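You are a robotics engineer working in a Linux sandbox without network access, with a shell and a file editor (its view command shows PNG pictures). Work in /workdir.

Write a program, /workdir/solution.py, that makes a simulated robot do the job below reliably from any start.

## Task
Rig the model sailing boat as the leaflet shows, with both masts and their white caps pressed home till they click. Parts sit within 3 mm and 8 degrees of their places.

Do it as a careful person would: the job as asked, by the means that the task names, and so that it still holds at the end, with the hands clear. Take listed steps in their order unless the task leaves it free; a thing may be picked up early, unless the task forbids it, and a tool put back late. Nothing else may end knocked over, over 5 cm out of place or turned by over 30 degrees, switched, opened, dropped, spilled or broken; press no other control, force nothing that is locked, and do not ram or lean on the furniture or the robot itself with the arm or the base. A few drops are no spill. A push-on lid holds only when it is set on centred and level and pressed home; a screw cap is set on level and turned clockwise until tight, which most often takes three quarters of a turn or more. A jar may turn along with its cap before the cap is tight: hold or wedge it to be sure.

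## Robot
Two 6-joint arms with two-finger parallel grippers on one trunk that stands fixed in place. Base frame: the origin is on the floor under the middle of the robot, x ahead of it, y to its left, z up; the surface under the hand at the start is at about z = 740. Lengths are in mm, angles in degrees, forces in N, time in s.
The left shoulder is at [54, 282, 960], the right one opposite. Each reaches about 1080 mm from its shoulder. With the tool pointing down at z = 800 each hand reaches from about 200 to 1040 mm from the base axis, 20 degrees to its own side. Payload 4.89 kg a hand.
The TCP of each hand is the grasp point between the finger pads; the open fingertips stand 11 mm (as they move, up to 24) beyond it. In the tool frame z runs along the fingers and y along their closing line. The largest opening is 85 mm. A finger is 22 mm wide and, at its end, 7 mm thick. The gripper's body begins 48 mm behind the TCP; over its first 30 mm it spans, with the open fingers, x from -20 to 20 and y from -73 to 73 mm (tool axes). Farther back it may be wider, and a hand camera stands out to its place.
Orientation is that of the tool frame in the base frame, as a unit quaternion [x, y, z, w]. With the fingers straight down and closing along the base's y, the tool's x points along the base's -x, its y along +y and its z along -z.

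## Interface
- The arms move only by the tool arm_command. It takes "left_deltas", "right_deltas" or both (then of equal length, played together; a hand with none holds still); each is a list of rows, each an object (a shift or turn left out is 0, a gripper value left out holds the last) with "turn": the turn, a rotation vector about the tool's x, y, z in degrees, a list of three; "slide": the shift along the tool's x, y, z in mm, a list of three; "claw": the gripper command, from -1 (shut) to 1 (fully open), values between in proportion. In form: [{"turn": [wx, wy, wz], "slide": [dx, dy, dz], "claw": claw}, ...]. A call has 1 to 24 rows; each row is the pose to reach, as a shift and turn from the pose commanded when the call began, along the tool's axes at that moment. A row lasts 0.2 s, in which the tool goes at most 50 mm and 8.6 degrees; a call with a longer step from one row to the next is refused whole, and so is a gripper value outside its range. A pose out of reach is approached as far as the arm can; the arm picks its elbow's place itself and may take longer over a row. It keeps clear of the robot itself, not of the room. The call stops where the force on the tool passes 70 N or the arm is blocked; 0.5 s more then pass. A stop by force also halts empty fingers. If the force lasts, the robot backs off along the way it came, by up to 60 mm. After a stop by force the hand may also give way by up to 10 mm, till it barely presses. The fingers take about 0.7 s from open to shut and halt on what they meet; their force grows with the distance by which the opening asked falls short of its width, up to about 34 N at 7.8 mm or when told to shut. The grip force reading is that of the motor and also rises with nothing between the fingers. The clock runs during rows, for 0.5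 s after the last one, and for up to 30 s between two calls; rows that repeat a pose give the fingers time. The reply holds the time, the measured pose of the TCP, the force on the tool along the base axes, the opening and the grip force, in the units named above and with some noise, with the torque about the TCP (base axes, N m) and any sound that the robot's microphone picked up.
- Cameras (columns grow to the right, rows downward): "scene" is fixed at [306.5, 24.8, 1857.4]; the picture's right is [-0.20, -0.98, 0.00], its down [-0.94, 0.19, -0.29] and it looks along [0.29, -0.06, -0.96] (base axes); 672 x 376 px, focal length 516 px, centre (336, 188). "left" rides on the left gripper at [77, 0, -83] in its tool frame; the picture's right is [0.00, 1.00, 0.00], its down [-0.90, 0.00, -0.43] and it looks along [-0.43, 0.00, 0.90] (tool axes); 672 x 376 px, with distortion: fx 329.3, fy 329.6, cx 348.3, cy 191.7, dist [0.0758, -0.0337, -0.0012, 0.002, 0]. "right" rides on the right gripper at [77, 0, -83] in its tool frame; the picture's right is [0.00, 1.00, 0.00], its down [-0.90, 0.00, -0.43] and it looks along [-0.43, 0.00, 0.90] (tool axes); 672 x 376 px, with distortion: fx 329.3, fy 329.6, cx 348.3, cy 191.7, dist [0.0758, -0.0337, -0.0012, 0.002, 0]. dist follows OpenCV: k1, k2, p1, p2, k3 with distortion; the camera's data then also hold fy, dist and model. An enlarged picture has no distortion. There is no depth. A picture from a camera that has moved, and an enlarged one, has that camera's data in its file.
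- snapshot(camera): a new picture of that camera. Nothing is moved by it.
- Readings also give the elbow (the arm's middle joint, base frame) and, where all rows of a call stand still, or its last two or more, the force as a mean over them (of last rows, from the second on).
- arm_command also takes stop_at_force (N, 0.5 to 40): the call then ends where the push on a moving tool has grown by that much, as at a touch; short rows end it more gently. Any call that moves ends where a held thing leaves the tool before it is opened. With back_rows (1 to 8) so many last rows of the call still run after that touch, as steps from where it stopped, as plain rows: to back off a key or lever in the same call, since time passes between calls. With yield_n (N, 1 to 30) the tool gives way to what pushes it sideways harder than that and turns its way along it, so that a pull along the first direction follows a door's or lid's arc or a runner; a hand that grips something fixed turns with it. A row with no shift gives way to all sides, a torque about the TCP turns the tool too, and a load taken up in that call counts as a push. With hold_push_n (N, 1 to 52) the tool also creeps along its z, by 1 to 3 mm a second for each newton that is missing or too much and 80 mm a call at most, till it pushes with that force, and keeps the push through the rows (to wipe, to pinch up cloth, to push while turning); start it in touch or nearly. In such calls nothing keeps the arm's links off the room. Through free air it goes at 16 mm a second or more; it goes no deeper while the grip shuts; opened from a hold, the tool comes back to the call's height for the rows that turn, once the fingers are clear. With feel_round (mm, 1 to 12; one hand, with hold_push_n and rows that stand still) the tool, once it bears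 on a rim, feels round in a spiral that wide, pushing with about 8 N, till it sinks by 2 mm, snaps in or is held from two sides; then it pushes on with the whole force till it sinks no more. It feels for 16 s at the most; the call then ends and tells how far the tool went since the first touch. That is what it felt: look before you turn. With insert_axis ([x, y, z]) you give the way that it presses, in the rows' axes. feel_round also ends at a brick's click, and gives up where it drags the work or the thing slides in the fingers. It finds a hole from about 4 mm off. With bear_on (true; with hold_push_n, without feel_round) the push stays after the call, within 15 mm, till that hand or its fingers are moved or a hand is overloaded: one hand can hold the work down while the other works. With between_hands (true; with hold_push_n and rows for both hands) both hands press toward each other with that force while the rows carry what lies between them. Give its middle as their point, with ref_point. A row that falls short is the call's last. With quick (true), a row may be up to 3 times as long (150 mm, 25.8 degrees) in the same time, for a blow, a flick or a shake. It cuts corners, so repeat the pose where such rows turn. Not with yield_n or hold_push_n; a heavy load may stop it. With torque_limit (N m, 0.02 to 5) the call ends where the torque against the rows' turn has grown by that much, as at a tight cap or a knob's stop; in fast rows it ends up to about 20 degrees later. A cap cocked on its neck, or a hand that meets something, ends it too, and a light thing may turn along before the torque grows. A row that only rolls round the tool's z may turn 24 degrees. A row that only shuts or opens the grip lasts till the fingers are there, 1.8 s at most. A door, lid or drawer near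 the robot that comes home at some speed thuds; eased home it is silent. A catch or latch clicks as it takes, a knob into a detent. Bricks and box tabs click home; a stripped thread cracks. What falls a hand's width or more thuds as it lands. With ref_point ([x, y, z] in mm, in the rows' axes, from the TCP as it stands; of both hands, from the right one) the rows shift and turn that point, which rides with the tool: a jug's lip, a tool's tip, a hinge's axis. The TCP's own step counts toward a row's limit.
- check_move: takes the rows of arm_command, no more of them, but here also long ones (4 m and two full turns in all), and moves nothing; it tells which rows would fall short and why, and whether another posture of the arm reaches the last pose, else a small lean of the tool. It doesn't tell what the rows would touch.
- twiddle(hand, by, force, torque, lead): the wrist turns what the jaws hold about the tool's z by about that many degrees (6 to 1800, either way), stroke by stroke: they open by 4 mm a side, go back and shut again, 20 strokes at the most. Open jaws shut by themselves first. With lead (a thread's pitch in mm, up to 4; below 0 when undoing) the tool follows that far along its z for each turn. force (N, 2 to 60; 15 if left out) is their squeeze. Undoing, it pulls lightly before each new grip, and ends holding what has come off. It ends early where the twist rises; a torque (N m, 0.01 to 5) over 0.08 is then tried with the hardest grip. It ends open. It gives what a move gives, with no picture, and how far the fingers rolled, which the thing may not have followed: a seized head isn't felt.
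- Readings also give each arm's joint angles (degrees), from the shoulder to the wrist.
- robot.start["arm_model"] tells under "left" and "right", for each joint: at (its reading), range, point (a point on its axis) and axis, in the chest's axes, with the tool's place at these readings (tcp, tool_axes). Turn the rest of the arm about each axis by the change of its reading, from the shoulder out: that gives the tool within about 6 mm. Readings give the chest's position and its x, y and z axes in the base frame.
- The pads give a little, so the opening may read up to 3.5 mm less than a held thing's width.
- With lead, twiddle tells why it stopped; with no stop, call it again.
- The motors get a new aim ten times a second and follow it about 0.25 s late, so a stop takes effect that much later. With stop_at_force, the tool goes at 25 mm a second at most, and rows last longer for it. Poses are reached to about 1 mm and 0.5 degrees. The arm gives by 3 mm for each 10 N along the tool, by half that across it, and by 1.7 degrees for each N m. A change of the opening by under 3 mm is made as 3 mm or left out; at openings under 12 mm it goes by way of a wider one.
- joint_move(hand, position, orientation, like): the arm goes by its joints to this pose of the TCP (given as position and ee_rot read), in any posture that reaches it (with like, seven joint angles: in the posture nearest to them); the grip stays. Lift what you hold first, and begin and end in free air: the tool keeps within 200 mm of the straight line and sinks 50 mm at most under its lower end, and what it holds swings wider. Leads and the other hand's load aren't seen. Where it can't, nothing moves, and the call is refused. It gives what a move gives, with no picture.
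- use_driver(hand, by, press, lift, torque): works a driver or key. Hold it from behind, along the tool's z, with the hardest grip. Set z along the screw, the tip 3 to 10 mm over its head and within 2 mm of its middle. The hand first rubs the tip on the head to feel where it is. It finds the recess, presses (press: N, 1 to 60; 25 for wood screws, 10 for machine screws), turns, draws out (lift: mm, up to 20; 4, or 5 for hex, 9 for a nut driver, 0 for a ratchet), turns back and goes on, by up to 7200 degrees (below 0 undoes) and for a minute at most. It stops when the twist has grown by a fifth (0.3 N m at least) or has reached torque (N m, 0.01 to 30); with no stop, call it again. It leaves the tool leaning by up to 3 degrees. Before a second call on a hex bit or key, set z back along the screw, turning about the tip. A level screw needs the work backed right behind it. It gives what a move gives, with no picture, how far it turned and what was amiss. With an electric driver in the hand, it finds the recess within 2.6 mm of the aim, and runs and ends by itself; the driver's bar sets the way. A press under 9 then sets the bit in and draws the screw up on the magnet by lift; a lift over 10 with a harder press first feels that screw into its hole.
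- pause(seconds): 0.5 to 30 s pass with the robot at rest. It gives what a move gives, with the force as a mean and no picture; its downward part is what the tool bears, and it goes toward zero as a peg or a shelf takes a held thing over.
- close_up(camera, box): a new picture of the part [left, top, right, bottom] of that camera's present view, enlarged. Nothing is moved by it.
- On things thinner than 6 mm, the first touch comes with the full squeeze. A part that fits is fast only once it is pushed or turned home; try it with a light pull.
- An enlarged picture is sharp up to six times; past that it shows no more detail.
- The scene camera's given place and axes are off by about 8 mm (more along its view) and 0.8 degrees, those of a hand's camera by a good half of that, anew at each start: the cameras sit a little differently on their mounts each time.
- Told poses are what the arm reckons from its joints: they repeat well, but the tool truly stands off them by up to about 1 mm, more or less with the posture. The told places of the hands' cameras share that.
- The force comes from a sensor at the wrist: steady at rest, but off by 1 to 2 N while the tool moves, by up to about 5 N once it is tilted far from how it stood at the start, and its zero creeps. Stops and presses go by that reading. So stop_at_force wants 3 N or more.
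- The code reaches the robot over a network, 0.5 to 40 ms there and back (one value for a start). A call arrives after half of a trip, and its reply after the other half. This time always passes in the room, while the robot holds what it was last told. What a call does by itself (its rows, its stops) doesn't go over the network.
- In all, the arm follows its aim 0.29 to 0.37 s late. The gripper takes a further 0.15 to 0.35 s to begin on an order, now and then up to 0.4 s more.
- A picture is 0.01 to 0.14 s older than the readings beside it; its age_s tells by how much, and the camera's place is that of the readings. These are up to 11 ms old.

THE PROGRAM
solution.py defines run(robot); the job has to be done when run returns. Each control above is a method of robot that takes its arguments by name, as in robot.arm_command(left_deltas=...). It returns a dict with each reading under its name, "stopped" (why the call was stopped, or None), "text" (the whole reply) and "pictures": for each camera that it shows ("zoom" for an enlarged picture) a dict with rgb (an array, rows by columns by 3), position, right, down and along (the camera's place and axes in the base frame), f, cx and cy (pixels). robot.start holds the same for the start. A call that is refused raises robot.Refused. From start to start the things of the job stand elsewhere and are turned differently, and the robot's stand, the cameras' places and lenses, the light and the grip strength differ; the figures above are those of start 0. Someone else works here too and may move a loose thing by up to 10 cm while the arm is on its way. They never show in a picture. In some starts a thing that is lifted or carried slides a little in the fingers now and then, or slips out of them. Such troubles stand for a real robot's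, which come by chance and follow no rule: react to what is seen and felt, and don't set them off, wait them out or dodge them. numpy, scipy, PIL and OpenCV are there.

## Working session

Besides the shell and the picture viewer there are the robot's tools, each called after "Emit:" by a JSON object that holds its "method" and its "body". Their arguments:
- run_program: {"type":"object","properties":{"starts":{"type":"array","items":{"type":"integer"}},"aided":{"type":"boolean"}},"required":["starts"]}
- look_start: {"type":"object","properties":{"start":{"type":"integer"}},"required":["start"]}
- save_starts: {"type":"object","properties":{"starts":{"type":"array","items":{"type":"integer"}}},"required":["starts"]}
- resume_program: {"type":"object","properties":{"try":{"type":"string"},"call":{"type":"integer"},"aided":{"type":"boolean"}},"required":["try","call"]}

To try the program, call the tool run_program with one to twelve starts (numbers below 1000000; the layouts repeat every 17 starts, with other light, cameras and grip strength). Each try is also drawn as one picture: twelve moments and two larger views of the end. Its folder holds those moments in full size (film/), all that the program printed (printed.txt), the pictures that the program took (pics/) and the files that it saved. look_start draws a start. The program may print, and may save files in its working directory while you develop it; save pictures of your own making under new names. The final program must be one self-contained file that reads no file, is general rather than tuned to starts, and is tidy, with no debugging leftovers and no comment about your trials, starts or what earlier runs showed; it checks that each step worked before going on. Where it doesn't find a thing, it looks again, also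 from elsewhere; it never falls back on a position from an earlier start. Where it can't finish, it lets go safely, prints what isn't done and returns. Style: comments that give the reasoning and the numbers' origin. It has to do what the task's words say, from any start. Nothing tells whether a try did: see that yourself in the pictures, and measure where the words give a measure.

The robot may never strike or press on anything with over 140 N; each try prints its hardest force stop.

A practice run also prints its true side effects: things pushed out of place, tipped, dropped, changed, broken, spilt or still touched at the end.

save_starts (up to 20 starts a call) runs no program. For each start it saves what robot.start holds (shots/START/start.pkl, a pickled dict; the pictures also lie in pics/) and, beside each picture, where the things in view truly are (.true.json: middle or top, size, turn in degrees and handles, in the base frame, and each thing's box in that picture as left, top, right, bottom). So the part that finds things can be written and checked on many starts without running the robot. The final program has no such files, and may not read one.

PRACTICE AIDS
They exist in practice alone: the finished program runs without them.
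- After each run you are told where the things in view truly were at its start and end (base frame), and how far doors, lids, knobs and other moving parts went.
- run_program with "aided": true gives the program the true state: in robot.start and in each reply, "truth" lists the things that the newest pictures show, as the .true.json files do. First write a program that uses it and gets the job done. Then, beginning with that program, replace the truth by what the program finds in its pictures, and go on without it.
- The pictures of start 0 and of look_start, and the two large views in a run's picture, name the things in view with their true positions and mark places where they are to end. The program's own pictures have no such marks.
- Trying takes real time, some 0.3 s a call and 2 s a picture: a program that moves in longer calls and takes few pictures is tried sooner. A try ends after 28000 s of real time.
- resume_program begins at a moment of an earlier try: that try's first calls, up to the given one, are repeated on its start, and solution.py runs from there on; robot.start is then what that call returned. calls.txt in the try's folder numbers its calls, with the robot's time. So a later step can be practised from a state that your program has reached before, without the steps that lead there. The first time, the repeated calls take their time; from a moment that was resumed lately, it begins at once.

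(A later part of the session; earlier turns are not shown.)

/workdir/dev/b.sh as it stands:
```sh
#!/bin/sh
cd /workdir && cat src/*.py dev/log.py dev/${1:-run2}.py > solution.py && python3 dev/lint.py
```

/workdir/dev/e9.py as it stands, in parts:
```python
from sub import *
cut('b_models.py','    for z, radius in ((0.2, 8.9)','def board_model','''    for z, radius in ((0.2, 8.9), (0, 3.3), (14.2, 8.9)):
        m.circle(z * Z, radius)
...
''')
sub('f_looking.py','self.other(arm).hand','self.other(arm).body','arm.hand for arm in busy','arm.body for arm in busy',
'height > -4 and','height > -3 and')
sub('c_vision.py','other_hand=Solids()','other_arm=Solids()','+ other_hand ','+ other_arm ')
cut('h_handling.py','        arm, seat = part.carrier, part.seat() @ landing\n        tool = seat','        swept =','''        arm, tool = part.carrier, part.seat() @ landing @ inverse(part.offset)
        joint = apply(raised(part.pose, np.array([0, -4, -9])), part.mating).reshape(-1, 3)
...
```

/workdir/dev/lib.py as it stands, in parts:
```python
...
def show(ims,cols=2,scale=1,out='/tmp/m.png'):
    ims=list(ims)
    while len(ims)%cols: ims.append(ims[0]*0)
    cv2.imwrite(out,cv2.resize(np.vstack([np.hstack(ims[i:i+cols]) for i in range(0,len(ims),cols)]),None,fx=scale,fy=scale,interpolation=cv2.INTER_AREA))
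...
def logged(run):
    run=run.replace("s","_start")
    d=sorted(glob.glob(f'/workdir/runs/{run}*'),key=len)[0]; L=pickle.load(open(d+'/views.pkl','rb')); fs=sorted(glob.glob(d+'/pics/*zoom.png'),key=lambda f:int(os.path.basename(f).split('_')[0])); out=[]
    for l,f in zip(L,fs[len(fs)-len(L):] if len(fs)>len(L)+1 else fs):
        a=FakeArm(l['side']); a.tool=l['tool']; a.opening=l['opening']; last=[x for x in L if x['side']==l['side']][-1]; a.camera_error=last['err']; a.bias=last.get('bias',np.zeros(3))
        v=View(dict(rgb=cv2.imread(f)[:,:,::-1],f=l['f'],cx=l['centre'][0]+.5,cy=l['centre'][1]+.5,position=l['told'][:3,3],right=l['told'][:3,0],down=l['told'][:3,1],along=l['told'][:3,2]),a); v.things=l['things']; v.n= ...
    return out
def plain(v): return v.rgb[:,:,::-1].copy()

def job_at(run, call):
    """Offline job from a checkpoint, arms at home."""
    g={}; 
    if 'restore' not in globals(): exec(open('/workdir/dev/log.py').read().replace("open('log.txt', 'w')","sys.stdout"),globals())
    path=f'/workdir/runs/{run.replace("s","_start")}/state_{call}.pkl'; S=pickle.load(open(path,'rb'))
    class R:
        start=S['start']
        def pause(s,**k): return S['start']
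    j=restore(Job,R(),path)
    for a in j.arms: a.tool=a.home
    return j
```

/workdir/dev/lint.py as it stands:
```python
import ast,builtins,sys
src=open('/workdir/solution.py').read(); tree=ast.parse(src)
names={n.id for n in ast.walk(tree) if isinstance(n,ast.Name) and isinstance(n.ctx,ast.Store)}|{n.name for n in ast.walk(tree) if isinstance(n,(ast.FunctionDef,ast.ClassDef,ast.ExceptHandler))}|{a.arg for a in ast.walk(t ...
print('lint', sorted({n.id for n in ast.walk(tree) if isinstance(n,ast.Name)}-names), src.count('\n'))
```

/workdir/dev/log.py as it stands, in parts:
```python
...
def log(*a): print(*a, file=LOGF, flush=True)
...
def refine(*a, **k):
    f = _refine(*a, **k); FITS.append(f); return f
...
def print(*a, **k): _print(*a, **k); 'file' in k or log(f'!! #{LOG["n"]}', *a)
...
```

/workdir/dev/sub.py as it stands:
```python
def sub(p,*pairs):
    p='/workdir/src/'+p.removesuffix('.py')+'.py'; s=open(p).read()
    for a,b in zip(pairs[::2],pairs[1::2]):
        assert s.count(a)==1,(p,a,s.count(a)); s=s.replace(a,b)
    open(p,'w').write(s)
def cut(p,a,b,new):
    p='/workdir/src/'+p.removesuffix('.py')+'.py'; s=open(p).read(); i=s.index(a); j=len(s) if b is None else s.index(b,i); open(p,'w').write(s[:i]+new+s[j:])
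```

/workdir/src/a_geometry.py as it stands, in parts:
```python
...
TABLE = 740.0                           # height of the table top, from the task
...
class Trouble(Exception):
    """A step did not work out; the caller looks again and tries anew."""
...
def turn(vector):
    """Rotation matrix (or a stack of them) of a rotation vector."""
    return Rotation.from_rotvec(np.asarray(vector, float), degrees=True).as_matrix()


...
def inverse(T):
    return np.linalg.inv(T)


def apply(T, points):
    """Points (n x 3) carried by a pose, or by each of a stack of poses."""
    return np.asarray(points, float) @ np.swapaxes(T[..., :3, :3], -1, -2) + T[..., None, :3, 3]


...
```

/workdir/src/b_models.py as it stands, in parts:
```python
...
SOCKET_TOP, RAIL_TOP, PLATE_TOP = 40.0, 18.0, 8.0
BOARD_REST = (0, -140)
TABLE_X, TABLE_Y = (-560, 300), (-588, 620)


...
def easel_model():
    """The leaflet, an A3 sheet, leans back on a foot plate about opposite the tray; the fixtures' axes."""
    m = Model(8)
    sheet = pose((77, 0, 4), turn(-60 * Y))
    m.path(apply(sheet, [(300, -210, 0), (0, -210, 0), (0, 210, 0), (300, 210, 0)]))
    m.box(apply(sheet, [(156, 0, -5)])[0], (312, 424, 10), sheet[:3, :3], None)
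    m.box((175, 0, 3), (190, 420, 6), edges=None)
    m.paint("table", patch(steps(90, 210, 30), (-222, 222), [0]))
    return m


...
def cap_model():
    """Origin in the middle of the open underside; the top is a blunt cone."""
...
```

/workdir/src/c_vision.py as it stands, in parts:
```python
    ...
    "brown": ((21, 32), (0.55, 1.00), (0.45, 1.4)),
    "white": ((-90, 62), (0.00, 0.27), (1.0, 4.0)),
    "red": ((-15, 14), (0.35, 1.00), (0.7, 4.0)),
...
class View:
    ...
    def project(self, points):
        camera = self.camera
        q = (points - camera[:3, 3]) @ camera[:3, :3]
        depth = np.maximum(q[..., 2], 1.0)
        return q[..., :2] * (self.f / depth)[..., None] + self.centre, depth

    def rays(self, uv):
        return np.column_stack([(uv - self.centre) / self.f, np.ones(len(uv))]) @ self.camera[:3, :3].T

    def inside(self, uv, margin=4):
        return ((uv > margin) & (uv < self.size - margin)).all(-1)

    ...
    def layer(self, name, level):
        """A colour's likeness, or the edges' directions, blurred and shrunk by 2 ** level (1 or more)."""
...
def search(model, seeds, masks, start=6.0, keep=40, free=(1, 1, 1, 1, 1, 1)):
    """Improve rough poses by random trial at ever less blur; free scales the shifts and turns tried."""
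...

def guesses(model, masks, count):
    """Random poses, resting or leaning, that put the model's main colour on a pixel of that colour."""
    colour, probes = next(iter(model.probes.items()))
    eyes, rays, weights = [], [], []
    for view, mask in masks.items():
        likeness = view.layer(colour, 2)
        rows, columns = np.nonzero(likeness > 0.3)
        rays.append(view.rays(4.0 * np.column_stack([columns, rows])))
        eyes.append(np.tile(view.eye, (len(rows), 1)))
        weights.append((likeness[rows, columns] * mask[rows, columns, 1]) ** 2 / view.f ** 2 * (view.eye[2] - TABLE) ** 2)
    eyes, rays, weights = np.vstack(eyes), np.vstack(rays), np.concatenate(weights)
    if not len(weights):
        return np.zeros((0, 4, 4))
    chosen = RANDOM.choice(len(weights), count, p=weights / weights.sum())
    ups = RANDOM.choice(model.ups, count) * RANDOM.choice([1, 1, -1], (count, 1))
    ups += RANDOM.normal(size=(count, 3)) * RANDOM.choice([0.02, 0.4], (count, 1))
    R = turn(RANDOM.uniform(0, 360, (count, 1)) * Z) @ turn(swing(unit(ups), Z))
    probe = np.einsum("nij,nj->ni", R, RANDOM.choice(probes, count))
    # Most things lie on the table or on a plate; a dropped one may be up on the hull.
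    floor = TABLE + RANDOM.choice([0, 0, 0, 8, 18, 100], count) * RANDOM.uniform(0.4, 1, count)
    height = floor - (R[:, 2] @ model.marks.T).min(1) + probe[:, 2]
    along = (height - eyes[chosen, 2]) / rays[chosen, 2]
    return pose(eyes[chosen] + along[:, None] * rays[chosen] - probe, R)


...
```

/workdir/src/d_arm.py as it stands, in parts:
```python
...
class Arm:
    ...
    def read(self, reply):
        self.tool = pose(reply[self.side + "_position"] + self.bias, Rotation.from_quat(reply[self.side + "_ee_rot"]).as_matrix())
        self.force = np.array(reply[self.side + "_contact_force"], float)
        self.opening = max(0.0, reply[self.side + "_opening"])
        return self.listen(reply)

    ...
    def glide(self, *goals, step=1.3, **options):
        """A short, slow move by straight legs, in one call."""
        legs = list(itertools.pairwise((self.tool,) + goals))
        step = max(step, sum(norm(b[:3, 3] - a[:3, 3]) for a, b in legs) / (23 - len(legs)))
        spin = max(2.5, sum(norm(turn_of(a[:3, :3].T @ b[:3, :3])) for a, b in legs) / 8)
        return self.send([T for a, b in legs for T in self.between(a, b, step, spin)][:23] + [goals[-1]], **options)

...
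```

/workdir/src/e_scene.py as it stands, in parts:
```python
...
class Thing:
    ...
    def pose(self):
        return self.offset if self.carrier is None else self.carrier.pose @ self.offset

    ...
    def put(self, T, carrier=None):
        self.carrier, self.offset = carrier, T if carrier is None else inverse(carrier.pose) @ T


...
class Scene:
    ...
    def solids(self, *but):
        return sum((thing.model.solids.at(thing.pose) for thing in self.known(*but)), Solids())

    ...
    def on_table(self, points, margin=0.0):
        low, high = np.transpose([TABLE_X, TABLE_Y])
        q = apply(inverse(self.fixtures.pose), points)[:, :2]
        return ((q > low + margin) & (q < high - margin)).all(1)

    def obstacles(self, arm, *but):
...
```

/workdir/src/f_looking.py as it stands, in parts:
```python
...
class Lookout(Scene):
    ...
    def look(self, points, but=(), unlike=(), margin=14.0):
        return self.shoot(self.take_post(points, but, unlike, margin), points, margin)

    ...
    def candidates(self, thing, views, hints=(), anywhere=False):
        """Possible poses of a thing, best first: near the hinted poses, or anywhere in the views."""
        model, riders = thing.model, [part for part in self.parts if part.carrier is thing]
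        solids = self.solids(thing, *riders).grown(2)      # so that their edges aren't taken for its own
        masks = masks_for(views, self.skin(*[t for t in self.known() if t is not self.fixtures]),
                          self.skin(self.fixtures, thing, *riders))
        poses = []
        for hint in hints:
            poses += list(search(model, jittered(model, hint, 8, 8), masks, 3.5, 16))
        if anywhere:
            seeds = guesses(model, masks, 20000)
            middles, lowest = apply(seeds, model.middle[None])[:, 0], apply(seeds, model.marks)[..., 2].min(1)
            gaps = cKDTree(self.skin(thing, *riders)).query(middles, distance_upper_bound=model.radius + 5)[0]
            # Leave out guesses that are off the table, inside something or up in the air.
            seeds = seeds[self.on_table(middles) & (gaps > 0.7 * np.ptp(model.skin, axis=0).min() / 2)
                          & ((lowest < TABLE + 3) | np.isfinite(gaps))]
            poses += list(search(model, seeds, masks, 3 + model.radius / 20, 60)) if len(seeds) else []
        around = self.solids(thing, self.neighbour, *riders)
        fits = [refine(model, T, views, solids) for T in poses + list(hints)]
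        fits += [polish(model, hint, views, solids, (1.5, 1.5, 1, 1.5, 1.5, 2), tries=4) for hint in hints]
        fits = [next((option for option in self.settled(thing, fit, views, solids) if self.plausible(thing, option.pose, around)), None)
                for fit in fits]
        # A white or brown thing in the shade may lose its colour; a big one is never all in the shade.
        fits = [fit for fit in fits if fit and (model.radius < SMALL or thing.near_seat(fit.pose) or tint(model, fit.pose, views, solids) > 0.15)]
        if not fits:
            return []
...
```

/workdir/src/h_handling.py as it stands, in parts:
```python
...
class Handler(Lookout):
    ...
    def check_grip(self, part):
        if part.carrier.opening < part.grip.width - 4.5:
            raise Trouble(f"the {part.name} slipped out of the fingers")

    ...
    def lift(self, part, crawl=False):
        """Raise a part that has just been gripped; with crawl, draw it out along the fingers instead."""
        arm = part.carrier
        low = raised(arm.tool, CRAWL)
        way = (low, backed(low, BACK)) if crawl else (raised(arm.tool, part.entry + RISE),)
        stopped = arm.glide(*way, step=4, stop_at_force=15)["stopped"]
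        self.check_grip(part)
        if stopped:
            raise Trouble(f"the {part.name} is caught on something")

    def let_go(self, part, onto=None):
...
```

Emit:
{"method": "run_program", "body": {"starts": [20,27,30,31,32,33]}}

```text
start 20: the program ran to its end; ended at 1333 s after 650 calls; force stops 0; side effects: none; picture: runs/027_start20/film.png
truly, at the start (base frame, mm): model boat hull middle [916.0, -92.0, 790.0], turned -80.0 degrees; hiking pole middle [685.0, -508.0, 763.0], turned 93.0 degrees; hiking pole middle [683.0, -468.0, 763.0], turned 90.0 degrees; hiking pole middle [683.0, -436.0, 763.0], turned 90.0 degrees; hiking pole middle [683.0, -404.0, 763.0], turned 90.0 degrees; hiking pole middle [683.0, -372.0, 763.0], turned 90.0 degrees; hiking pole middle [683.0, -340.0, 763.0], turned 90.0 degrees; thwart middle [637.0, -239.0, 761.0], turned 88.0 degrees; thwart middle [635.0, -195.0, 761.0], turned 90.0 degrees; thwart middle [633.0, -134.0, 761.0], turned 89.0 degrees; water keg middle [769.0, 146.0, 758.0], turned 6.0 degrees; water keg middle [733.0, -294.0, 758.0], turned -23.0 degrees; name board middle [635.0, 65.0, 764.0], turned 90.0 degrees; steering oar middle [880.0, 284.0, 782.0], turned 90.0 degrees; mainsail middle [667.0, 273.0, 851.0], turned 90.0 degrees; foresail middle [794.0, 295.0, 837.0], turned 90.0 degrees
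truly, at the end (base frame, mm): model boat hull middle [852.0, -132.0, 790.0], turned -83.0 degrees; hiking pole middle [870.0, 3.0, 830.0], turned -83.0 degrees; hiking pole middle [872.0, -30.0, 830.0], turned -83.0 degrees; hiking pole middle [874.0, -62.0, 830.0], turned -84.0 degrees; hiking pole middle [876.0, -94.0, 830.0], turned -83.0 degrees; hiking pole middle [880.0, -125.0, 830.0], turned -83.0 degrees; hiking pole middle [886.0, -157.0, 830.0], turned -83.0 degrees; thwart middle [874.0, -279.0, 828.0], turned -84.0 degrees; thwart middle [865.0, -195.0, 828.0], turned 96.0 degrees; thwart middle [833.0, 74.0, 828.0], turned -83.0 degrees; water keg middle [870.0, -237.0, 821.0], turned -108.0 degrees; water keg middle [838.0, 34.0, 821.0], turned -18.0 degrees; name board middle [791.0, -137.0, 776.0], turned -83.0 degrees; steering oar middle [827.0, 125.0, 832.0], turned -83.0 degrees; mainsail middle [823.0, -140.0, 905.0], turned -84.0 degrees; foresail middle [847.0, -244.0, 890.0], turned -83.0 degrees
advance: the foresail is caught on something
The boat is rigged.

start 27: the program ran to its end; ended at 1014 s after 566 calls; force stops 0; side effects: none; picture: runs/027_start27/film.png
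truly, at the start (base frame, mm): model boat hull middle [675.0, 66.0, 790.0], turned 90.0 degrees; hiking pole middle [534.0, -350.0, 763.0], turned 90.0 degrees; hiking pole middle [534.0, -318.0, 763.0], turned 90.0 degrees; hiking pole middle [534.0, -286.0, 763.0], turned 90.0 degrees; hiking pole middle [534.0, -254.0, 763.0], turned 90.0 degrees; hiking pole middle [534.0, -222.0, 763.0], turned 90.0 degrees; hiking pole middle [534.0, -190.0, 763.0], turned 90.0 degrees; thwart middle [480.0, -91.0, 761.0], turned 94.0 degrees; thwart middle [485.0, -45.0, 761.0], turned 90.0 degrees; thwart middle [484.0, 51.0, 751.0], turned 93.0 degrees; water keg middle [543.0, 200.0, 758.0], turned -30.0 degrees; water keg middle [379.0, 311.0, 758.0], turned -109.0 degrees; name board middle [485.0, 215.0, 764.0], turned 90.0 degrees; steering oar middle [730.0, 434.0, 782.0], turned 90.0 degrees; mainsail middle [495.0, 446.0, 773.0], turned 70.0 degrees; foresail middle [644.0, 445.0, 837.0], turned 90.0 degrees
truly, at the end (base frame, mm): model boat hull middle [675.0, 66.0, 790.0], turned 90.0 degrees; hiking pole middle [642.0, -65.0, 830.0], turned 90.0 degrees; hiking pole middle [644.0, -33.0, 830.0], turned 90.0 degrees; hiking pole middle [646.0, -2.0, 830.0], turned 90.0 degrees; hiking pole middle [647.0, 31.0, 830.0], turned 90.0 degrees; hiking pole middle [647.0, 63.0, 830.0], turned 90.0 degrees; hiking pole middle [645.0, 95.0, 830.0], turned 90.0 degrees; thwart middle [670.0, 215.0, 828.0], turned 90.0 degrees; thwart middle [670.0, 129.0, 828.0], turned 90.0 degrees; thwart middle [669.0, -141.0, 828.0], turned 90.0 degrees; water keg middle [670.0, 173.0, 821.0], turned 10.0 degrees; water keg middle [670.0, -100.0, 821.0], turned 73.0 degrees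; name board middle [737.0, 65.0, 776.0], turned 90.0 degrees; steering oar middle [669.0, -192.0, 832.0], turned 90.0 degrees; mainsail middle [705.0, 71.0, 905.0], turned 90.0 degrees; foresail middle [693.0, 177.0, 890.0], turned 90.0 degrees
The boat is rigged.

start 30: the program ran to its end; ended at 1020 s after 550 calls; force stops 0; side effects: none; picture: runs/027_start30/film.png
truly, at the start (base frame, mm): model boat hull middle [603.0, 43.0, 790.0], turned -91.0 degrees; hiking pole middle [766.0, 450.0, 763.0], turned -90.0 degrees; hiking pole middle [766.0, 418.0, 763.0], turned -90.0 degrees; hiking pole middle [766.0, 386.0, 763.0], turned -90.0 degrees; hiking pole middle [766.0, 354.0, 763.0], turned -90.0 degrees; hiking pole middle [766.0, 322.0, 763.0], turned -90.0 degrees; hiking pole middle [771.0, 280.0, 763.0], turned -90.0 degrees; thwart middle [815.0, 201.0, 761.0], turned -90.0 degrees; thwart middle [813.0, 158.0, 761.0], turned -91.0 degrees; thwart middle [815.0, 89.0, 761.0], turned -90.0 degrees; water keg middle [848.0, -135.0, 766.0], turned 5.0 degrees; water keg middle [745.0, 109.0, 758.0], turned 68.0 degrees; name board middle [815.0, -115.0, 764.0], turned -90.0 degrees; steering oar middle [570.0, -334.0, 782.0], turned -90.0 degrees; mainsail middle [848.0, -320.0, 750.0], turned 166.0 degrees; foresail middle [764.0, -461.0, 746.0], turned 128.0 degrees
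truly, at the end (base frame, mm): model boat hull middle [603.0, 43.0, 790.0], turned -91.0 degrees; hiking pole middle [638.0, 173.0, 830.0], turned -91.0 degrees; hiking pole middle [635.0, 141.0, 830.0], turned -91.0 degrees; hiking pole middle [633.0, 110.0, 830.0], turned -91.0 degrees; hiking pole middle [632.0, 77.0, 830.0], turned -91.0 degrees; hiking pole middle [632.0, 44.0, 830.0], turned -91.0 degrees; hiking pole middle [634.0, 14.0, 830.0], turned -90.0 degrees; thwart middle [607.0, -106.0, 828.0], turned -91.0 degrees; thwart middle [607.0, -21.0, 828.0], turned -91.0 degrees; thwart middle [610.0, 249.0, 828.0], turned -91.0 degrees; water keg middle [607.0, -65.0, 821.0], turned 41.0 degrees; water keg middle [610.0, 208.0, 821.0], turned 154.0 degrees; name board middle [542.0, 45.0, 776.0], turned -91.0 degrees; steering oar middle [611.0, 301.0, 832.0], turned -91.0 degrees; mainsail middle [574.0, 39.0, 905.0], turned -91.0 degrees; foresail middle [586.0, -68.0, 890.0], turned -92.0 degrees
The boat is rigged.

start 31: the program ran to its end; ended at 1111 s after 605 calls; force stops 0; side effects: none; picture: runs/027_start31/film.png
truly, at the start (base frame, mm): model boat hull middle [568.0, -91.0, 790.0], turned -89.0 degrees; hiking pole middle [702.0, 359.0, 763.0], turned -87.0 degrees; hiking pole middle [716.0, 318.0, 763.0], turned -90.0 degrees; hiking pole middle [716.0, 286.0, 763.0], turned -90.0 degrees; hiking pole middle [716.0, 254.0, 763.0], turned -90.0 degrees; hiking pole middle [716.0, 222.0, 763.0], turned -90.0 degrees; hiking pole middle [716.0, 190.0, 763.0], turned -90.0 degrees; thwart middle [765.0, 101.0, 761.0], turned -90.0 degrees; thwart middle [764.0, 35.0, 761.0], turned -88.0 degrees;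 thwart middle [765.0, -11.0, 761.0], turned -90.0 degrees; water keg middle [694.0, -208.0, 758.0], turned 122.0 degrees; water keg middle [677.0, -366.0, 758.0], turned -116.0 degrees; name board middle [765.0, -215.0, 764.0], turned -90.0 degrees; steering oar middle [520.0, -434.0, 782.0], turned -90.0 degrees; mainsail middle [860.0, -497.0, 747.0], turned -110.0 degrees; foresail middle [473.0, -472.0, 748.0], turned -106.0 degrees
truly, at the end (base frame, mm): model boat hull middle [568.0, -91.0, 790.0], turned -89.0 degrees; hiking pole middle [597.0, 42.0, 830.0], turned -88.0 degrees; hiking pole middle [596.0, 9.0, 830.0], turned -88.0 degrees; hiking pole middle [595.0, -23.0, 830.0], turned -89.0 degrees; hiking pole middle [595.0, -55.0, 830.0], turned -88.0 degrees; hiking pole middle [597.0, -87.0, 830.0], turned -88.0 degrees; hiking pole middle [599.0, -119.0, 830.0], turned -89.0 degrees; thwart middle [577.0, -240.0, 828.0], turned -89.0 degrees; thwart middle [574.0, -155.0, 828.0], turned -89.0 degrees; thwart middle [568.0, 116.0, 828.0], turned -89.0 degrees; water keg middle [576.0, -197.0, 821.0], turned 8.0 degrees; water keg middle [569.0, 76.0, 821.0], turned 133.0 degrees; name board middle [506.0, -91.0, 776.0], turned 91.0 degrees; steering oar middle [567.0, 167.0, 832.0], turned -89.0 degrees; mainsail middle [539.0, -96.0, 905.0], turned -89.0 degrees; foresail middle [555.0, -201.0, 890.0], turned -92.0 degrees
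advance: the right arm was stopped on its way
The boat is rigged.

start 32: the program ran to its end; ended at 983 s after 538 calls; force stops 0; side effects: none; picture: runs/027_start32/film.png
truly, at the start (base frame, mm): model boat hull middle [531.0, 72.0, 790.0], turned -89.0 degrees; hiking pole middle [716.0, 450.0, 763.0], turned -90.0 degrees; hiking pole middle [716.0, 418.0, 763.0], turned -90.0 degrees; hiking pole middle [716.0, 386.0, 763.0], turned -90.0 degrees; hiking pole middle [716.0, 354.0, 763.0], turned -90.0 degrees; hiking pole middle [716.0, 322.0, 763.0], turned -90.0 degrees; hiking pole middle [716.0, 290.0, 763.0], turned -90.0 degrees; thwart middle [770.0, 175.0, 761.0], turned -93.0 degrees; thwart middle [763.0, 131.0, 761.0], turned -91.0 degrees; thwart middle [765.0, 89.0, 761.0], turned -90.0 degrees; water keg middle [645.0, -47.0, 758.0], turned -136.0 degrees; water keg middle [837.0, -298.0, 758.0], turned -109.0 degrees; name board middle [765.0, -115.0, 764.0], turned -90.0 degrees; steering oar middle [520.0, -334.0, 782.0], turned -90.0 degrees; mainsail middle [734.0, -323.0, 851.0], turned -90.0 degrees; foresail middle [606.0, -345.0, 837.0], turned -90.0 degrees
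truly, at the end (base frame, mm): model boat hull middle [531.0, 72.0, 790.0], turned -89.0 degrees; hiking pole middle [561.0, 204.0, 830.0], turned -89.0 degrees; hiking pole middle [560.0, 171.0, 830.0], turned -89.0 degrees; hiking pole middle [558.0, 139.0, 830.0], turned -89.0 degrees; hiking pole middle [559.0, 108.0, 830.0], turned -89.0 degrees; hiking pole middle [560.0, 75.0, 830.0], turned -89.0 degrees; hiking pole middle [562.0, 44.0, 830.0], turned -89.0 degrees; thwart middle [539.0, -77.0, 828.0], turned -89.0 degrees; thwart middle [537.0, 8.0, 828.0], turned -88.0 degrees; thwart middle [532.0, 279.0, 828.0], turned -89.0 degrees; water keg middle [538.0, -35.0, 821.0], turned 153.0 degrees; water keg middle [532.0, 239.0, 821.0], turned -10.0 degrees; name board middle [469.0, 72.0, 776.0], turned -89.0 degrees; steering oar middle [531.0, 330.0, 832.0], turned -89.0 degrees; mainsail middle [501.0, 67.0, 905.0], turned -88.0 degrees; foresail middle [517.0, -39.0, 890.0], turned -89.0 degrees
The boat is rigged.

start 33: the program ran to its end; ended at 1563 s after 875 calls; force stops 0; side effects: none; picture: runs/027_start33/film.png
truly, at the start (base frame, mm): model boat hull middle [608.0, 27.0, 790.0], turned -90.0 degrees; hiking pole middle [766.0, 450.0, 763.0], turned -90.0 degrees; hiking pole middle [766.0, 418.0, 763.0], turned -90.0 degrees; hiking pole middle [766.0, 386.0, 763.0], turned -90.0 degrees; hiking pole middle [766.0, 354.0, 763.0], turned -90.0 degrees; hiking pole middle [766.0, 322.0, 763.0], turned -90.0 degrees; hiking pole middle [766.0, 290.0, 763.0], turned -90.0 degrees; thwart middle [817.0, 194.0, 761.0], turned -79.0 degrees; thwart middle [815.0, 145.0, 761.0], turned -90.0 degrees; thwart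 middle [818.0, 84.0, 761.0], turned -89.0 degrees; water keg middle [718.0, -75.0, 758.0], turned -141.0 degrees; water keg middle [726.0, 160.0, 758.0], turned -129.0 degrees; name board middle [815.0, -115.0, 764.0], turned -90.0 degrees; steering oar middle [570.0, -334.0, 782.0], turned -90.0 degrees; mainsail middle [887.0, -305.0, 748.0], turned -33.0 degrees; foresail middle [656.0, -345.0, 837.0], turned -90.0 degrees
truly, at the end (base frame, mm): model boat hull middle [608.0, 27.0, 790.0], turned -90.0 degrees; hiking pole middle [642.0, 158.0, 830.0], turned -90.0 degrees; hiking pole middle [640.0, 125.0, 830.0], turned -90.0 degrees; hiking pole middle [638.0, 93.0, 830.0], turned -90.0 degrees; hiking pole middle [637.0, 62.0, 830.0], turned -90.0 degrees; hiking pole middle [637.0, 29.0, 830.0], turned -91.0 degrees; hiking pole middle [638.0, -2.0, 830.0], turned -90.0 degrees; thwart middle [612.0, -122.0, 828.0], turned -91.0 degrees; thwart middle [613.0, -37.0, 828.0], turned -90.0 degrees; thwart middle [614.0, 233.0, 828.0], turned -90.0 degrees; water keg middle [613.0, -80.0, 821.0], turned 124.0 degrees; water keg middle [614.0, 192.0, 821.0], turned -179.0 degrees; name board middle [546.0, 28.0, 776.0], turned -90.0 degrees; steering oar middle [615.0, 285.0, 832.0], turned -90.0 degrees; mainsail middle [579.0, 22.0, 905.0], turned -91.0 degrees; foresail middle [591.0, -84.0, 890.0], turned -91.0 degrees
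advance: the foresail's cap was not found
The boat is rigged.
```

```bash
cd /workdir && grep -n -B6 -A6 '^!! .*stopped' runs/027_start31/log.txt | cut -c1-210; echo; grep -n -B4 -A8 '^!! .*caught' runs/027_start20/log.txt | cut -c1-210; echo; grep -n "plan name" runs/027_start31/log.txt;  grep -c . runs/027_start33/log.txt; grep -n "cap" runs/027_start33/log.txt | cut -c1-150 | head -70
```

```text
35-  cand foresail's cap v38-39 any [0.86 0.86 0.86] [ 805.2 -326.5  740.1] yaw -100.2 tilt 0.0 1.8s
36-== stock bias [-0.36 -0.66 -0.24] call 76 t=173
37- plan name board cost 8 0s right pt [49.  0. 14.] w6 c0 tilt 0  right pt [49.  0. 14.] w6 c0 tilt 6
38-  cand name board v40-40  [0.88] [ 765.3 -214.7  764. ] yaw -90.2 tilt 0.0 0.3s
39- picked name board #82 o6.1
40-   #84  [643.7, -207.9, 922.1] F[-0.2, -0.5, 0.0] o0.0 the held thing left the tool; the commanded pose is now the  heard: thud
41:!! #84 advance: the right arm was stopped on its way
42-  hull [572.7 -88.7 740.4] yaw -88.8 tilt 0.0
43-== recovered call 92 t=205
44-  cand name board v44-45  []  0.5s
45-  cand name board v44-45 any [0.84 0.83 0.84] [ 709.7 -182.   756. ] yaw 92.8 tilt 0.1 2.5s
46-  cand name board v46-47  [0.95] [ 709.4 -181.1  756.5] yaw 92.7 tilt 1.3 0.6s
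47- plan name board cost 8 1s right pt [49.  0. 14.] w6 c0 tilt 1  right pt [49.  0. 14.] w6 c0 tilt 6

189-== mainsail done=True call 453 t=918
190-  cand foresail v184-184  [0.83] [768.6 333.8 780.2] yaw -60.0 tilt 2.2 0.2s
191- picked foresail #461 o12.0
192-   #462  [771.2, 328.8, 918.1] F[1.7, 2.1, 1.7] o12.0 F by as much as was asked; the commanded pose now lies on th
193:!! #462 advance: the foresail is caught on something
194-  hull [ 857.  -130.4  740.9] yaw -83.6 tilt 0.4
195-== recovered call 476 t=982
196- plan foresail cost 27 1s left pt [  0.    0.  122.5] w12 c0 tilt 0 stage [411.9 336.3 767.5] yaw 28.9 tilt 27.2 
197-   #480  [477.2, 340.5, 889.9] F[1.5, 1.0, 0.3] o12.0 F by as much as was asked; the commanded pose now lies on th
198-== foresail done=False call 482 t=995
199-  cand foresail v190-191  [0.19] [408.  317.4 765.5] yaw 18.1 tilt 35.3 0.6s
200-  cand foresail v190-191 any [0.84 0.63 0.51] [413.2 308.7 747. ] yaw 53.7 tilt 90.4 3.1s
201-  cand foresail v192-193  [0.79] [413.1 307.9 749.2] yaw 53.6 tilt 91.1 0.7s

37: plan name board cost 8 0s right pt [49.  0. 14.] w6 c0 tilt 0  right pt [49.  0. 14.] w6 c0 tilt 6
47: plan name board cost 8 1s right pt [49.  0. 14.] w6 c0 tilt 1  right pt [49.  0. 14.] w6 c0 tilt 6
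322
21:  cand mainsail's cap v0-19  []  0.1s
22:  cand mainsail's cap v0-19 any [0.91 0.92 0.92] [ 443.2 -175.9  740.1] yaw -166.8 tilt 0.0 2.0s
23:  cand foresail's cap v0-19  []  0.1s
24:  cand foresail's cap v0-19 any [0.63 0.62 0.46] [881.2 -25.1 760. ] yaw 45.8 tilt 58.9 1.5s
29:  cand mainsail's cap v34-35  [0.89 0.88] [ 442.7 -176.2  740.1] yaw -100.2 tilt 0.0 0.5s
30:  cand mainsail's cap v34-35 any [0.89 0.89 0.89] [ 442.7 -176.2  740.1] yaw 174.4 tilt 0.0 1.8s
32:  cand foresail's cap v36-37  [0.32] [880.6 -24.1 760.5] yaw 45.9 tilt 58.9 0.4s
33:  cand foresail's cap v36-37 any [0.36] [880.7 -22.7 760.7] yaw 45.7 tilt 58.8 1.5s
34:  cand foresail's cap v0-19 any [0. 0. 0.] [1106.7  137.   748.3] yaw -176.7 tilt 91.0 1.5s
35:  cand foresail's cap v38-39  [0. 0. 0.] [1097.2  136.1  754.2] yaw -129.4 tilt 121.0 0.3s
36:  cand foresail's cap v38-39 any [0. 0. 0.] [1110.   177.3  748.9] yaw 172.2 tilt 91.0 0.9s
37:  cand foresail's cap v40-41  [0. 0. 0.] [1095.4   86.7  761.6] yaw 128.6 tilt 132.5 0.3s
38:  cand foresail's cap v40-41 any [0. 0. 0.] [1053.    86.5  752.4] yaw 103.6 tilt 114.4 1.2s
39:  cand foresail's cap v42-43  [0. 0. 0.] [1098.5   81.1  763.9] yaw 163.6 tilt 136.0 0.3s
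40:  cand foresail's cap v42-43 any [0. 0. 0.] [1060.3  132.3  745.9] yaw -51.0 tilt 63.7 1.2s
41:  cand foresail's cap v44-45  [0. 0. 0.] [1095.2  140.3  764.9] yaw 26.5 tilt 124.5 0.3s
42:  cand foresail's cap v44-45 any [0. 0. 0.] [1104.5  179.8  748.7] yaw -0.6 tilt 83.8 0.9s
44:  cand foresail's cap v46-65 any [0. 0. 0.] [1108.9   82.8  756.9] yaw -177.1 tilt 123.0 2.2s
45:  cand foresail's cap v66-67  [0. 0. 0.] [1108.9   82.8  756.9] yaw -177.1 tilt 123.0 0.3s
46:  cand foresail's cap v66-67 any [0. 0. 0.] [1024.9   76.8  757.1] yaw 155.2 tilt 87.1 1.1s
47:  cand foresail's cap v68-69  [0.] [1091.7   50.5  754.2] yaw 164.7 tilt 82.7 0.2s
48:  cand foresail's cap v68-69 any [0. 0. 0.] [1028.7   79.1  764.3] yaw 122.9 tilt 121.5 1.1s
49:  cand foresail's cap v70-71  [0. 0. 0.] [1089.7  130.9  748.2] yaw 32.1 tilt 89.3 0.3s
50:  cand foresail's cap v70-71 any [0. 0. 0.] [1080.2   81.7  764.1] yaw 49.3 tilt 122.8 1.3s
51:  cand foresail's cap v72-73  [0. 0. 0.] [1101.7   50.7  759.4] yaw -118.5 tilt 117.3 0.3s
52:  cand foresail's cap v72-73 any [0. 0. 0.] [1027.3   75.7  756.8] yaw 152.1 tilt 90.1 0.9s
54:  cand foresail's cap v74-93 any [0. 0. 0.] [1114.2  105.2  755.3] yaw 155.0 tilt 128.6 2.0s
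56:  cand foresail's cap v94-95  [0. 0. 0.] [1117.8   85.5  754.1] yaw 163.7 tilt 127.5 0.2s
57:  cand foresail's cap v94-95 any [0. 0. 0.] [1115.2   81.6  755.6] yaw 133.6 tilt 126.2 1.1s
58:  cand foresail's cap v96-97  [0. 0.] [1102.6   59.4  745. ] yaw 69.0 tilt 29.2 0.2s
59:  cand foresail's cap v96-97 any [0. 0. 0.] [1107.3  112.   752.4] yaw 107.6 tilt 109.8 1.0s
60:  cand foresail's cap v98-99  [0.] [1110.   -60.3  756.2] yaw 164.5 tilt 123.9 0.3s
61:  cand foresail's cap v98-99 any [0. 0. 0.] [1030.1  -74.9  753.7] yaw -23.8 tilt 113.8 1.1s
62:  cand foresail's cap v100-101  [0. 0. 0.] [1090.    80.6  756.6] yaw -101.3 tilt 123.6 0.2s
63:  cand foresail's cap v100-101 any [0. 0. 0.] [1056.4  132.9  748.4] yaw 81.3 tilt 70.2 1.1s
239: plan mainsail's cap cost 1 0s right pt [0. 0. 8.] w18 c0 tilt 0  right pt [0. 0. 8.] w18 c0 tilt 0
240:  cand mainsail's cap v254-254  [0.87 0.87 0.62] [ 442.9 -176.   740. ] yaw -150.7 tilt 0.0 0.2s
241: picked mainsail's cap #569 o17.6
251:  inspect mainsail's cap v262+  0.79/0.87 [-0.3 -0.1  0.4 -0.1  0.2  0.9] True clicked
252:== mainsail's cap done=True call 591 t=1040
253:  cand foresail's cap v264-265  [0.35 0.31 0.15] [884.7 -43.1 767.7] yaw 79.8 tilt 91.8 0.4s
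254:  cand foresail's cap v264-265 any [0.54 0.37 0.  ] [883.6 -45.7 765.4] yaw 56.1 tilt 90.0 1.4s
255:  cand foresail's cap v266-267  [0.58 0.31] [885.2 -45.3 776.7] yaw 84.0 tilt 86.8 0.4s
256:  cand foresail's cap v266-267 any [0.48 0.43 0.33] [885.  -45.4 773.3] yaw 84.0 tilt 86.4 1.3s
257:  cand foresail's cap v268-270 any [0. 0. 0.] [1093.7  174.1  750.8] yaw 22.3 tilt 68.0 1.2s
259:  cand foresail's cap v271-272  [0.15] [1093.5  174.4  751.3] yaw 22.2 tilt 67.8 0.3s
260:  cand foresail's cap v271-272 any [0.59 0.35 0.33] [1073.7  105.   759.2] yaw -101.5 tilt 105.4 1.1s
261:  cand foresail's cap v273-274  [0. 0. 0.] [1070.1  101.1  755. ] yaw -72.1 tilt 124.1 0.3s
262:  cand foresail's cap v273-274 any [0. 0. 0.] [1075.6  146.6  746.5] yaw -39.1 tilt 57.3 1.1s
263:  cand foresail's cap v275-276  [0.13] [1095.8  187.8  748.9] yaw -69.9 tilt 59.7 0.3s
264:  cand foresail's cap v275-276 any [0.61 0.58 0.47] [1073.2  131.5  760.1] yaw -82.6 tilt 104.2 1.1s
265:  cand foresail's cap v277-278  [0.58 0.54 0.45] [1074.4  141.4  753.1] yaw -69.9 tilt 105.1 0.3s
266:  cand foresail's cap v277-278 any [0.77 0.52 0.57] [1083.   112.5  755.8] yaw -30.7 tilt 105.5 1.1s
267:  cand foresail's cap v279-280  [0.73 0.61 0.47] [1079.5  128.3  748.9] yaw 92.1 tilt 104.5 0.3s
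268:  cand foresail's cap v279-280 any [0.75 0.64 0.64] [1079.4  127.6  750. ] yaw 24.8 tilt 105.1 1.2s
269:  cand foresail's cap v281-282  [0.01] [1101.7 -170.9  746.9] yaw -4.2 tilt 90.3 0.3s
270:  cand foresail's cap v281-282 any [0.51 0.51 0.52] [1071.6 -121.5  761.3] yaw 104.2 tilt 103.8 1.2s
271:  cand foresail's cap v283-284  [0.32 0.33 0.32] [1070.9 -121.4  764.7] yaw 103.1 tilt 102.7 0.3s
272:  cand foresail's cap v283-284 any [0.66 0.66 0.59] [1059.4  -81.5  763.5] yaw 89.6 tilt 106.4 1.0s
273:  cand foresail's cap v285-286  [0.37 0.46 0.29] [1060.   -80.3  760.7] yaw 94.2 tilt 105.7 0.3s
274:  cand foresail's cap v285-286 any [0.37 0.37 0.4 ] [1060.   -80.3  760.7] yaw 94.2 tilt 105.7 1.2s
275:  cand foresail's cap v287-288  [0. 0. 0.] [1109.9   38.7  754.1] yaw -122.9 tilt 116.0 0.3s
276:  cand foresail's cap v287-288 any [0. 0. 0.] [1019.5   48.2  759.2] yaw -166.4 tilt 96.7 0.9s
277:  cand foresail's cap v289-308 any [0.42 0.   0.  ] [919.5 145.9 813.8] yaw -175.8 tilt 88.2 1.8s
278:  cand foresail's cap v309-310  [0.32 0.38] [924.2 147.8 812.3] yaw -104.0 tilt 74.2 0.4s
279:  cand foresail's cap v309-310 any [0.22 0.34 0.  ] [919.9 145.6 813.5] yaw -165.5 tilt 85.1 1.2s
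280:  cand foresail's cap v311-312  [0. 0.] [1110.7   80.6  755.4] yaw 39.3 tilt 127.9 0.3s
281:  cand foresail's cap v311-312 any [0. 0. 0.] [1059.1   95.   749. ] yaw -14.7 tilt 88.9 1.0s
282:  cand foresail's cap v313-314  [0.] [1110.3   82.7  756.2] yaw -178.0 tilt 123.6 0.3s
283:  cand foresail's cap v313-314 any [0. 0. 0.] [1039.2   64.6  756. ] yaw 79.2 tilt 130.8 0.9s
```

```bash
cd /workdir && tail -22 runs/027_start33/log.txt | cut -c1-150 | grep -v line; cd dev && cat v.py; python3 v.py 027s33 36,37,264,265 "foresail's cap" 0.7
```

```text
   short #793 right 2.1 [ 883.05 -219.16  981.22] 755.0 [[776.0, -471.0, 1193.0], [785.0, -338.0, 1193.0], [884.0, -345.0, 1188.0]]
  cand foresail's cap v361-363 any [0.67 0.   0.  ] [809.1  25.5 755.1] yaw -179.8 tilt 72.8 1.3s
  cand foresail's cap v364-365  [0.86 0.5  0.51] [805.4  21.3 748.1] yaw -140.2 tilt 0.0 0.3s
  cand foresail's cap v364-365 any [0.86 0.86 0.87] [805.4  21.3 748.1] yaw 105.9 tilt 0.0 1.6s
 plan foresail's cap cost 2 4s left pt [0. 0. 8.] w18 c0 tilt 0  left pt [0. 0. 8.] w18 c0 tilt 0
  cand foresail's cap v366-366  [0.89] [805.2  20.9 750.4] yaw 105.3 tilt 2.1 0.2s
 picked foresail's cap #808 o17.6
   #820  [613.2, -123.8, 1003.8] F[-0.4, 0.8, 0.7] o17.6 F by as much as was asked; the commanded pose now lies on th
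   #829  [613.4, -122.4, 995.2] F[-0.2, 0.7, 1.1] o17.6 F by as much as was asked; the commanded pose now lies on th
   #833  [613.2, -122.4, 993.8] F[-1.0, 1.9, 7.6] o17.6  heard: snap
  inspect foresail's cap v380+  0.84/0.86 [ 0.3 -0.3  1.   0.3  0.3 -1.8] True clicked
== foresail's cap done=True call 839 t=1493
  hull [613.4  28.5 740.1] yaw -90.2 tilt 0.2
   short #875 right 2.7 [ 381.75 -560.56 1148.02] 679.0 [[216.0, -582.0, 1390.0], [312.0, -490.0, 1390.0], [382.0, -562.0, 1390.0]]
!! #875 The boat is rigged.
from lib import *
# usage: v.py run n1,n2,.. [names to overlay]
V=logged(sys.argv[1]); sc=None
names=sys.argv[3].split(',') if len(sys.argv)>3 and sys.argv[3] else []
class H: pass
h=Thing('hull',hull_model()); M={p.name:p.model for p in kit_for(h)} if names else {}; M['hull']=h.model
ims=[]
for n in map(int,sys.argv[2].split(',')):
    v=V[n]; im=overlay(v,[(M[k],v.things[k]) for k in names if k in v.things]); cv2.putText(im,str(n),(5,25),0,.8,(0,0,255),2); ims.append(im)
show(ims,2 if len(ims)<=6 else 3,float(sys.argv[4]) if len(sys.argv)>4 else (1 if len(ims)<=4 else .75))
```

View /tmp/m.png

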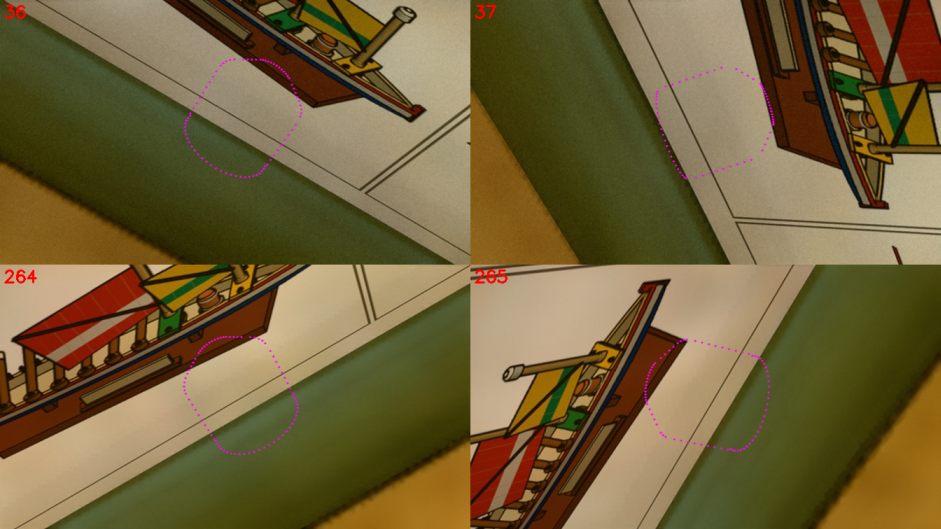

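```bash
cd /workdir/dev && cat > e.py <<'E'
from sub import *
sub('e_scene','''        low, high = np.transpose([TABLE_X, TABLE_Y])
        q = apply(inverse(self.fixtures.pose), points)[:, :2]
        return ((q > low + margin) & (q < high - margin)).all(1)
''','''        """Which points lie over the table, and not over the easel."""
        low, high = np.transpose([TABLE_X, TABLE_Y])
        q, (x, y, _) = apply(inverse(self.fixtures.pose), points)[:, :2], apply(inverse(self.easel.pose), points).T
        return ((q > low + margin) & (q < high - margin)).all(1) & ((x < SHEET_X + 5) | (abs(y) > 212))
''')
sub('b_models','''sheet = pose((77, 0, 4), turn(-60 * Y))''','''sheet = pose((SHEET_X, 0, 4), turn(-60 * Y))''','''BOARD_REST = (0, -140)
''','''BOARD_REST = (0, -140)
SHEET_X = 77.0                          # the leaflet's lower edge
''')
sub('c_vision','''def guesses(model, masks, count):
    """Random poses, resting or leaning, that put the model's main colour on a pixel of that colour."""
''','''def guesses(model, masks, count, allowed):
    """Random poses, resting or leaning, that put the model's main colour on a pixel of that colour.

    allowed tells which places at table height are worth a look.
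    """
''','''    if not len(weights):
        return np.zeros((0, 4, 4))
''','''    weights *= allowed(eyes + rays * ((TABLE + 5 - eyes[:, 2]) / np.minimum(rays[:, 2], -0.01))[:, None])
    if not weights.any():
        return np.zeros((0, 4, 4))
''')
sub('f_looking','guesses(model, masks, 20000)','guesses(model, masks, 20000, self.on_table)')
E
python3 e.py; cat > q.py <<'E'
from lib import *
import re
run='027s33'
V=logged(run); d=f'/workdir/runs/{run.replace("s","_start")}'
call=int(re.search(r'== stock.*call (\d+)',open(d+'/log.txt').read()).group(1))
j=job_at(run,call); p=j.parts[-1]; p.offset=None
for vs in (V[0:20],V[46:66],V[74:94]):
    for k in range(2): j.candidates(p,vs,anywhere=True)
E
python3 q.py
```

```text
  cand foresail's cap v0-19 any [0.56 0.4 ] [881.1 155.8 762.9] yaw 163.2 tilt 62.7 2.2s
  cand foresail's cap v0-19 any [0.6  0.58] [884.9 -11.3 757.7] yaw 43.9 tilt 58.2 1.7s
  cand foresail's cap v46-65 any [0.73 0.66 0.6 ] [811.2  22.  750.4] yaw 76.4 tilt 27.5 2.3s
  cand foresail's cap v46-65 any [0.61] [883.8 -13.  759.6] yaw 143.9 tilt 58.4 1.5s
  cand foresail's cap v74-93 any [0.67 0.62 0.48] [810.6  23.  756.6] yaw -10.8 tilt 71.3 2.2s
  cand foresail's cap v74-93 any [0.78 0.61 0.57] [811.6  22.2 749.1] yaw 89.1 tilt 24.8 1.5s
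```

```bash
cd /workdir/dev && cat > q.py <<'E'
from lib import *
V=logged('027s33'); m=cap_model(); T=pose((805.3,21.2,748.1)); ims=[]
for v in V[0:20]+V[46:66]:
    uv=v.project(apply(T,[m.middle]))[0][0]
    if v.inside(uv,45):
        x,y=uv.astype(int); c=lambda im: cv2.resize(im[y-40:y+40,x-40:x+40],None,fx=2.5,fy=2.5)
        l=cv2.resize(v.layer('white',1),None,fx=2,fy=2)
        ims.append(np.vstack([c(plain(v)),c(np.dstack([(l*255).astype(np.uint8)]*3))]))
        f=refine(m,T,[v],trust=(3,3,1,1,1,1)); print(v.n,f.support,f.seen)
show(ims[:5],5)
E
python3 q.py
```

```text
9 0.7650358392006466 71
18 0.8295421063421948 71
55 0.7508366088223842 71
64 0.872026770215391 70
```

View /tmp/m.png

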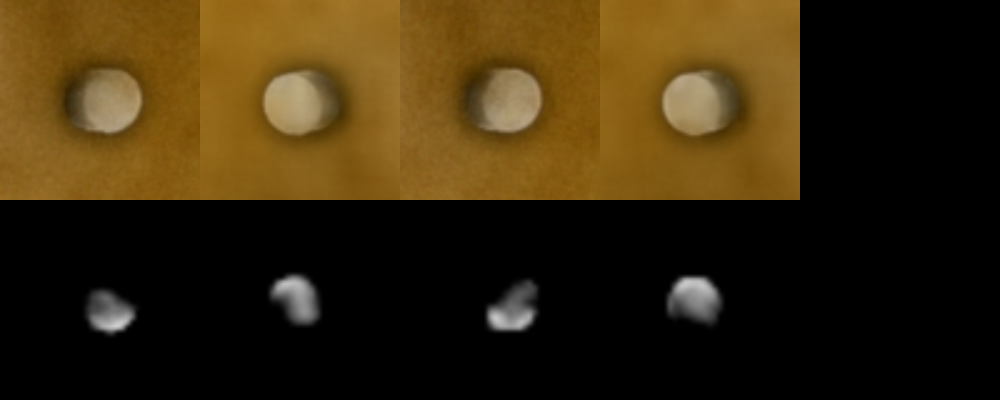

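```bash
cd /workdir/dev && cat > e.py <<'E'
from sub import *
sub('c_vision','"white": ((-90, 62), (0.00, 0.27), (1.0, 4.0))','"white": ((-90, 62), (0.00, 0.35), (1.0, 4.0))')
sub('f_looking','around = self.solids(thing, self.neighbour, *riders)','around = self.solids(thing, self.easel, self.neighbour, *riders)')
E
python3 e.py; cat > q.py <<'E'
from lib import *
import re
for run in sys.argv[1:]:
    V=logged(run); d=f'/workdir/runs/{run.replace("s","_start")}'
    call=int(re.search(r'== stock.*call (\d+)',open(d+'/log.txt').read()).group(1))
    j=job_at(run,call); caps=j.parts[-2:]; print(run,[p.pose is not None and p.pose[:3,3].round() for p in caps])
    for p in caps: p.offset=None
    for p in caps:
        f=j.candidates(p,V[:20],anywhere=True); p.put(f[0].pose)
E
python3 q.py 027s33 027s20 027s27 027s30 027s31 027s32 025s18 025s28
```

```text
027s33 [array([ 443., -176.,  740.]), array([881., -25., 760.])]
  cand mainsail's cap v0-19 any [0.92 0.92 0.91] [ 443.2 -175.9  740.1] yaw -123.6 tilt 0.0 2.6s
  cand foresail's cap v0-19 any [0.75 0.68 0.59] [811.7  22.  749. ] yaw 88.1 tilt 24.7 1.9s
027s20 [array([789., 438., 740.]), array([551., 315., 740.])]
  cand mainsail's cap v0-19 any [0.88 0.88 0.87] [789.7 438.2 740. ] yaw 55.7 tilt 0.0 2.9s
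  cand foresail's cap v0-19 any [0.75 0.75 0.75] [551.6 315.2 740. ] yaw 129.7 tilt 0.0 2.2s
027s27 [array([863., 528., 740.]), array([852., 241., 740.])]
  cand mainsail's cap v0-19 any [0.91 0.91 0.91] [862.5 527.1 740. ] yaw 84.6 tilt 0.0 3.0s
  cand foresail's cap v0-19 any [0.85 0.85 0.85] [850.3 240.7 740. ] yaw -60.0 tilt 0.0 2.1s
027s30 [array([ 496., -215.,  740.]), array([ 708., -111.,  740.])]
  cand mainsail's cap v0-19 any [0.91 0.91 0.91] [ 496.8 -215.9  740.1] yaw -113.7 tilt 0.0 2.9s
  cand foresail's cap v0-19 any [0.75 0.75 0.74] [ 710.8 -115.   742.1] yaw -151.1 tilt 17.5 2.7s
027s31 [array([ 312., -203.,  740.]), array([ 805., -326.,  740.])]
  cand mainsail's cap v0-19 any [0.84 0.84 0.84] [ 310.5 -200.7  740. ] yaw -42.6 tilt 0.0 2.6s
  cand foresail's cap v0-19 any [0.77 0.76 0.72] [ 804.9 -327.1  740. ] yaw 153.8 tilt 0.0 1.9s
027s32 [array([ 558., -458.,  740.]), array([ 433., -218.,  740.])]
  cand mainsail's cap v0-19 any [0.92 0.89 0.89] [ 557.3 -457.7  740.1] yaw 49.3 tilt 0.0 2.4s
  cand foresail's cap v0-19 any [0.89 0.89 0.89] [ 431.9 -217.8  740.1] yaw 86.6 tilt 0.0 2.1s
025s18 [array([812., 266., 740.]), array([654., 358., 750.])]
  cand mainsail's cap v0-19 any [0.9 0.9 0.9] [812.2 265.6 740. ] yaw 149.6 tilt 0.0 2.9s
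  cand foresail's cap v0-19 any [0.86 0.66 0.62] [654.1 358.4 749.9] yaw 80.9 tilt 85.2 2.4s
025s28 [array([765., 313., 740.]), array([546., 322., 740.])]
  cand mainsail's cap v0-19 any [0.81 0.8  0.81] [546.5 322.4 740. ] yaw -41.7 tilt 0.0 2.8s
  cand foresail's cap v0-19 any [0.81 0.81 0.82] [765.1 314.3 740. ] yaw 65.6 tilt 0.0 2.4s
```

```bash
cd /workdir/dev && cat > e.py <<'E'
from sub import *
sub('h_handling','''        stopped = arm.glide(*way, step=4, stop_at_force=15)["stopped"]
        self.check_grip(part)
        if stopped:
            raise Trouble(f"the {part.name} is caught on something")
''','''        for _ in range(1 if crawl else 2):      # a peg that binds in its socket is free once the hand has given way
            stopped = arm.glide(*way, step=4, stop_at_force=15)["stopped"]
            self.check_grip(part)
            if not stopped:
                return
        raise Trouble(f"the {part.name} is caught on something")
''')
E
python3 e.py; ./b.sh run3
```

```text
lint [] 2497
```

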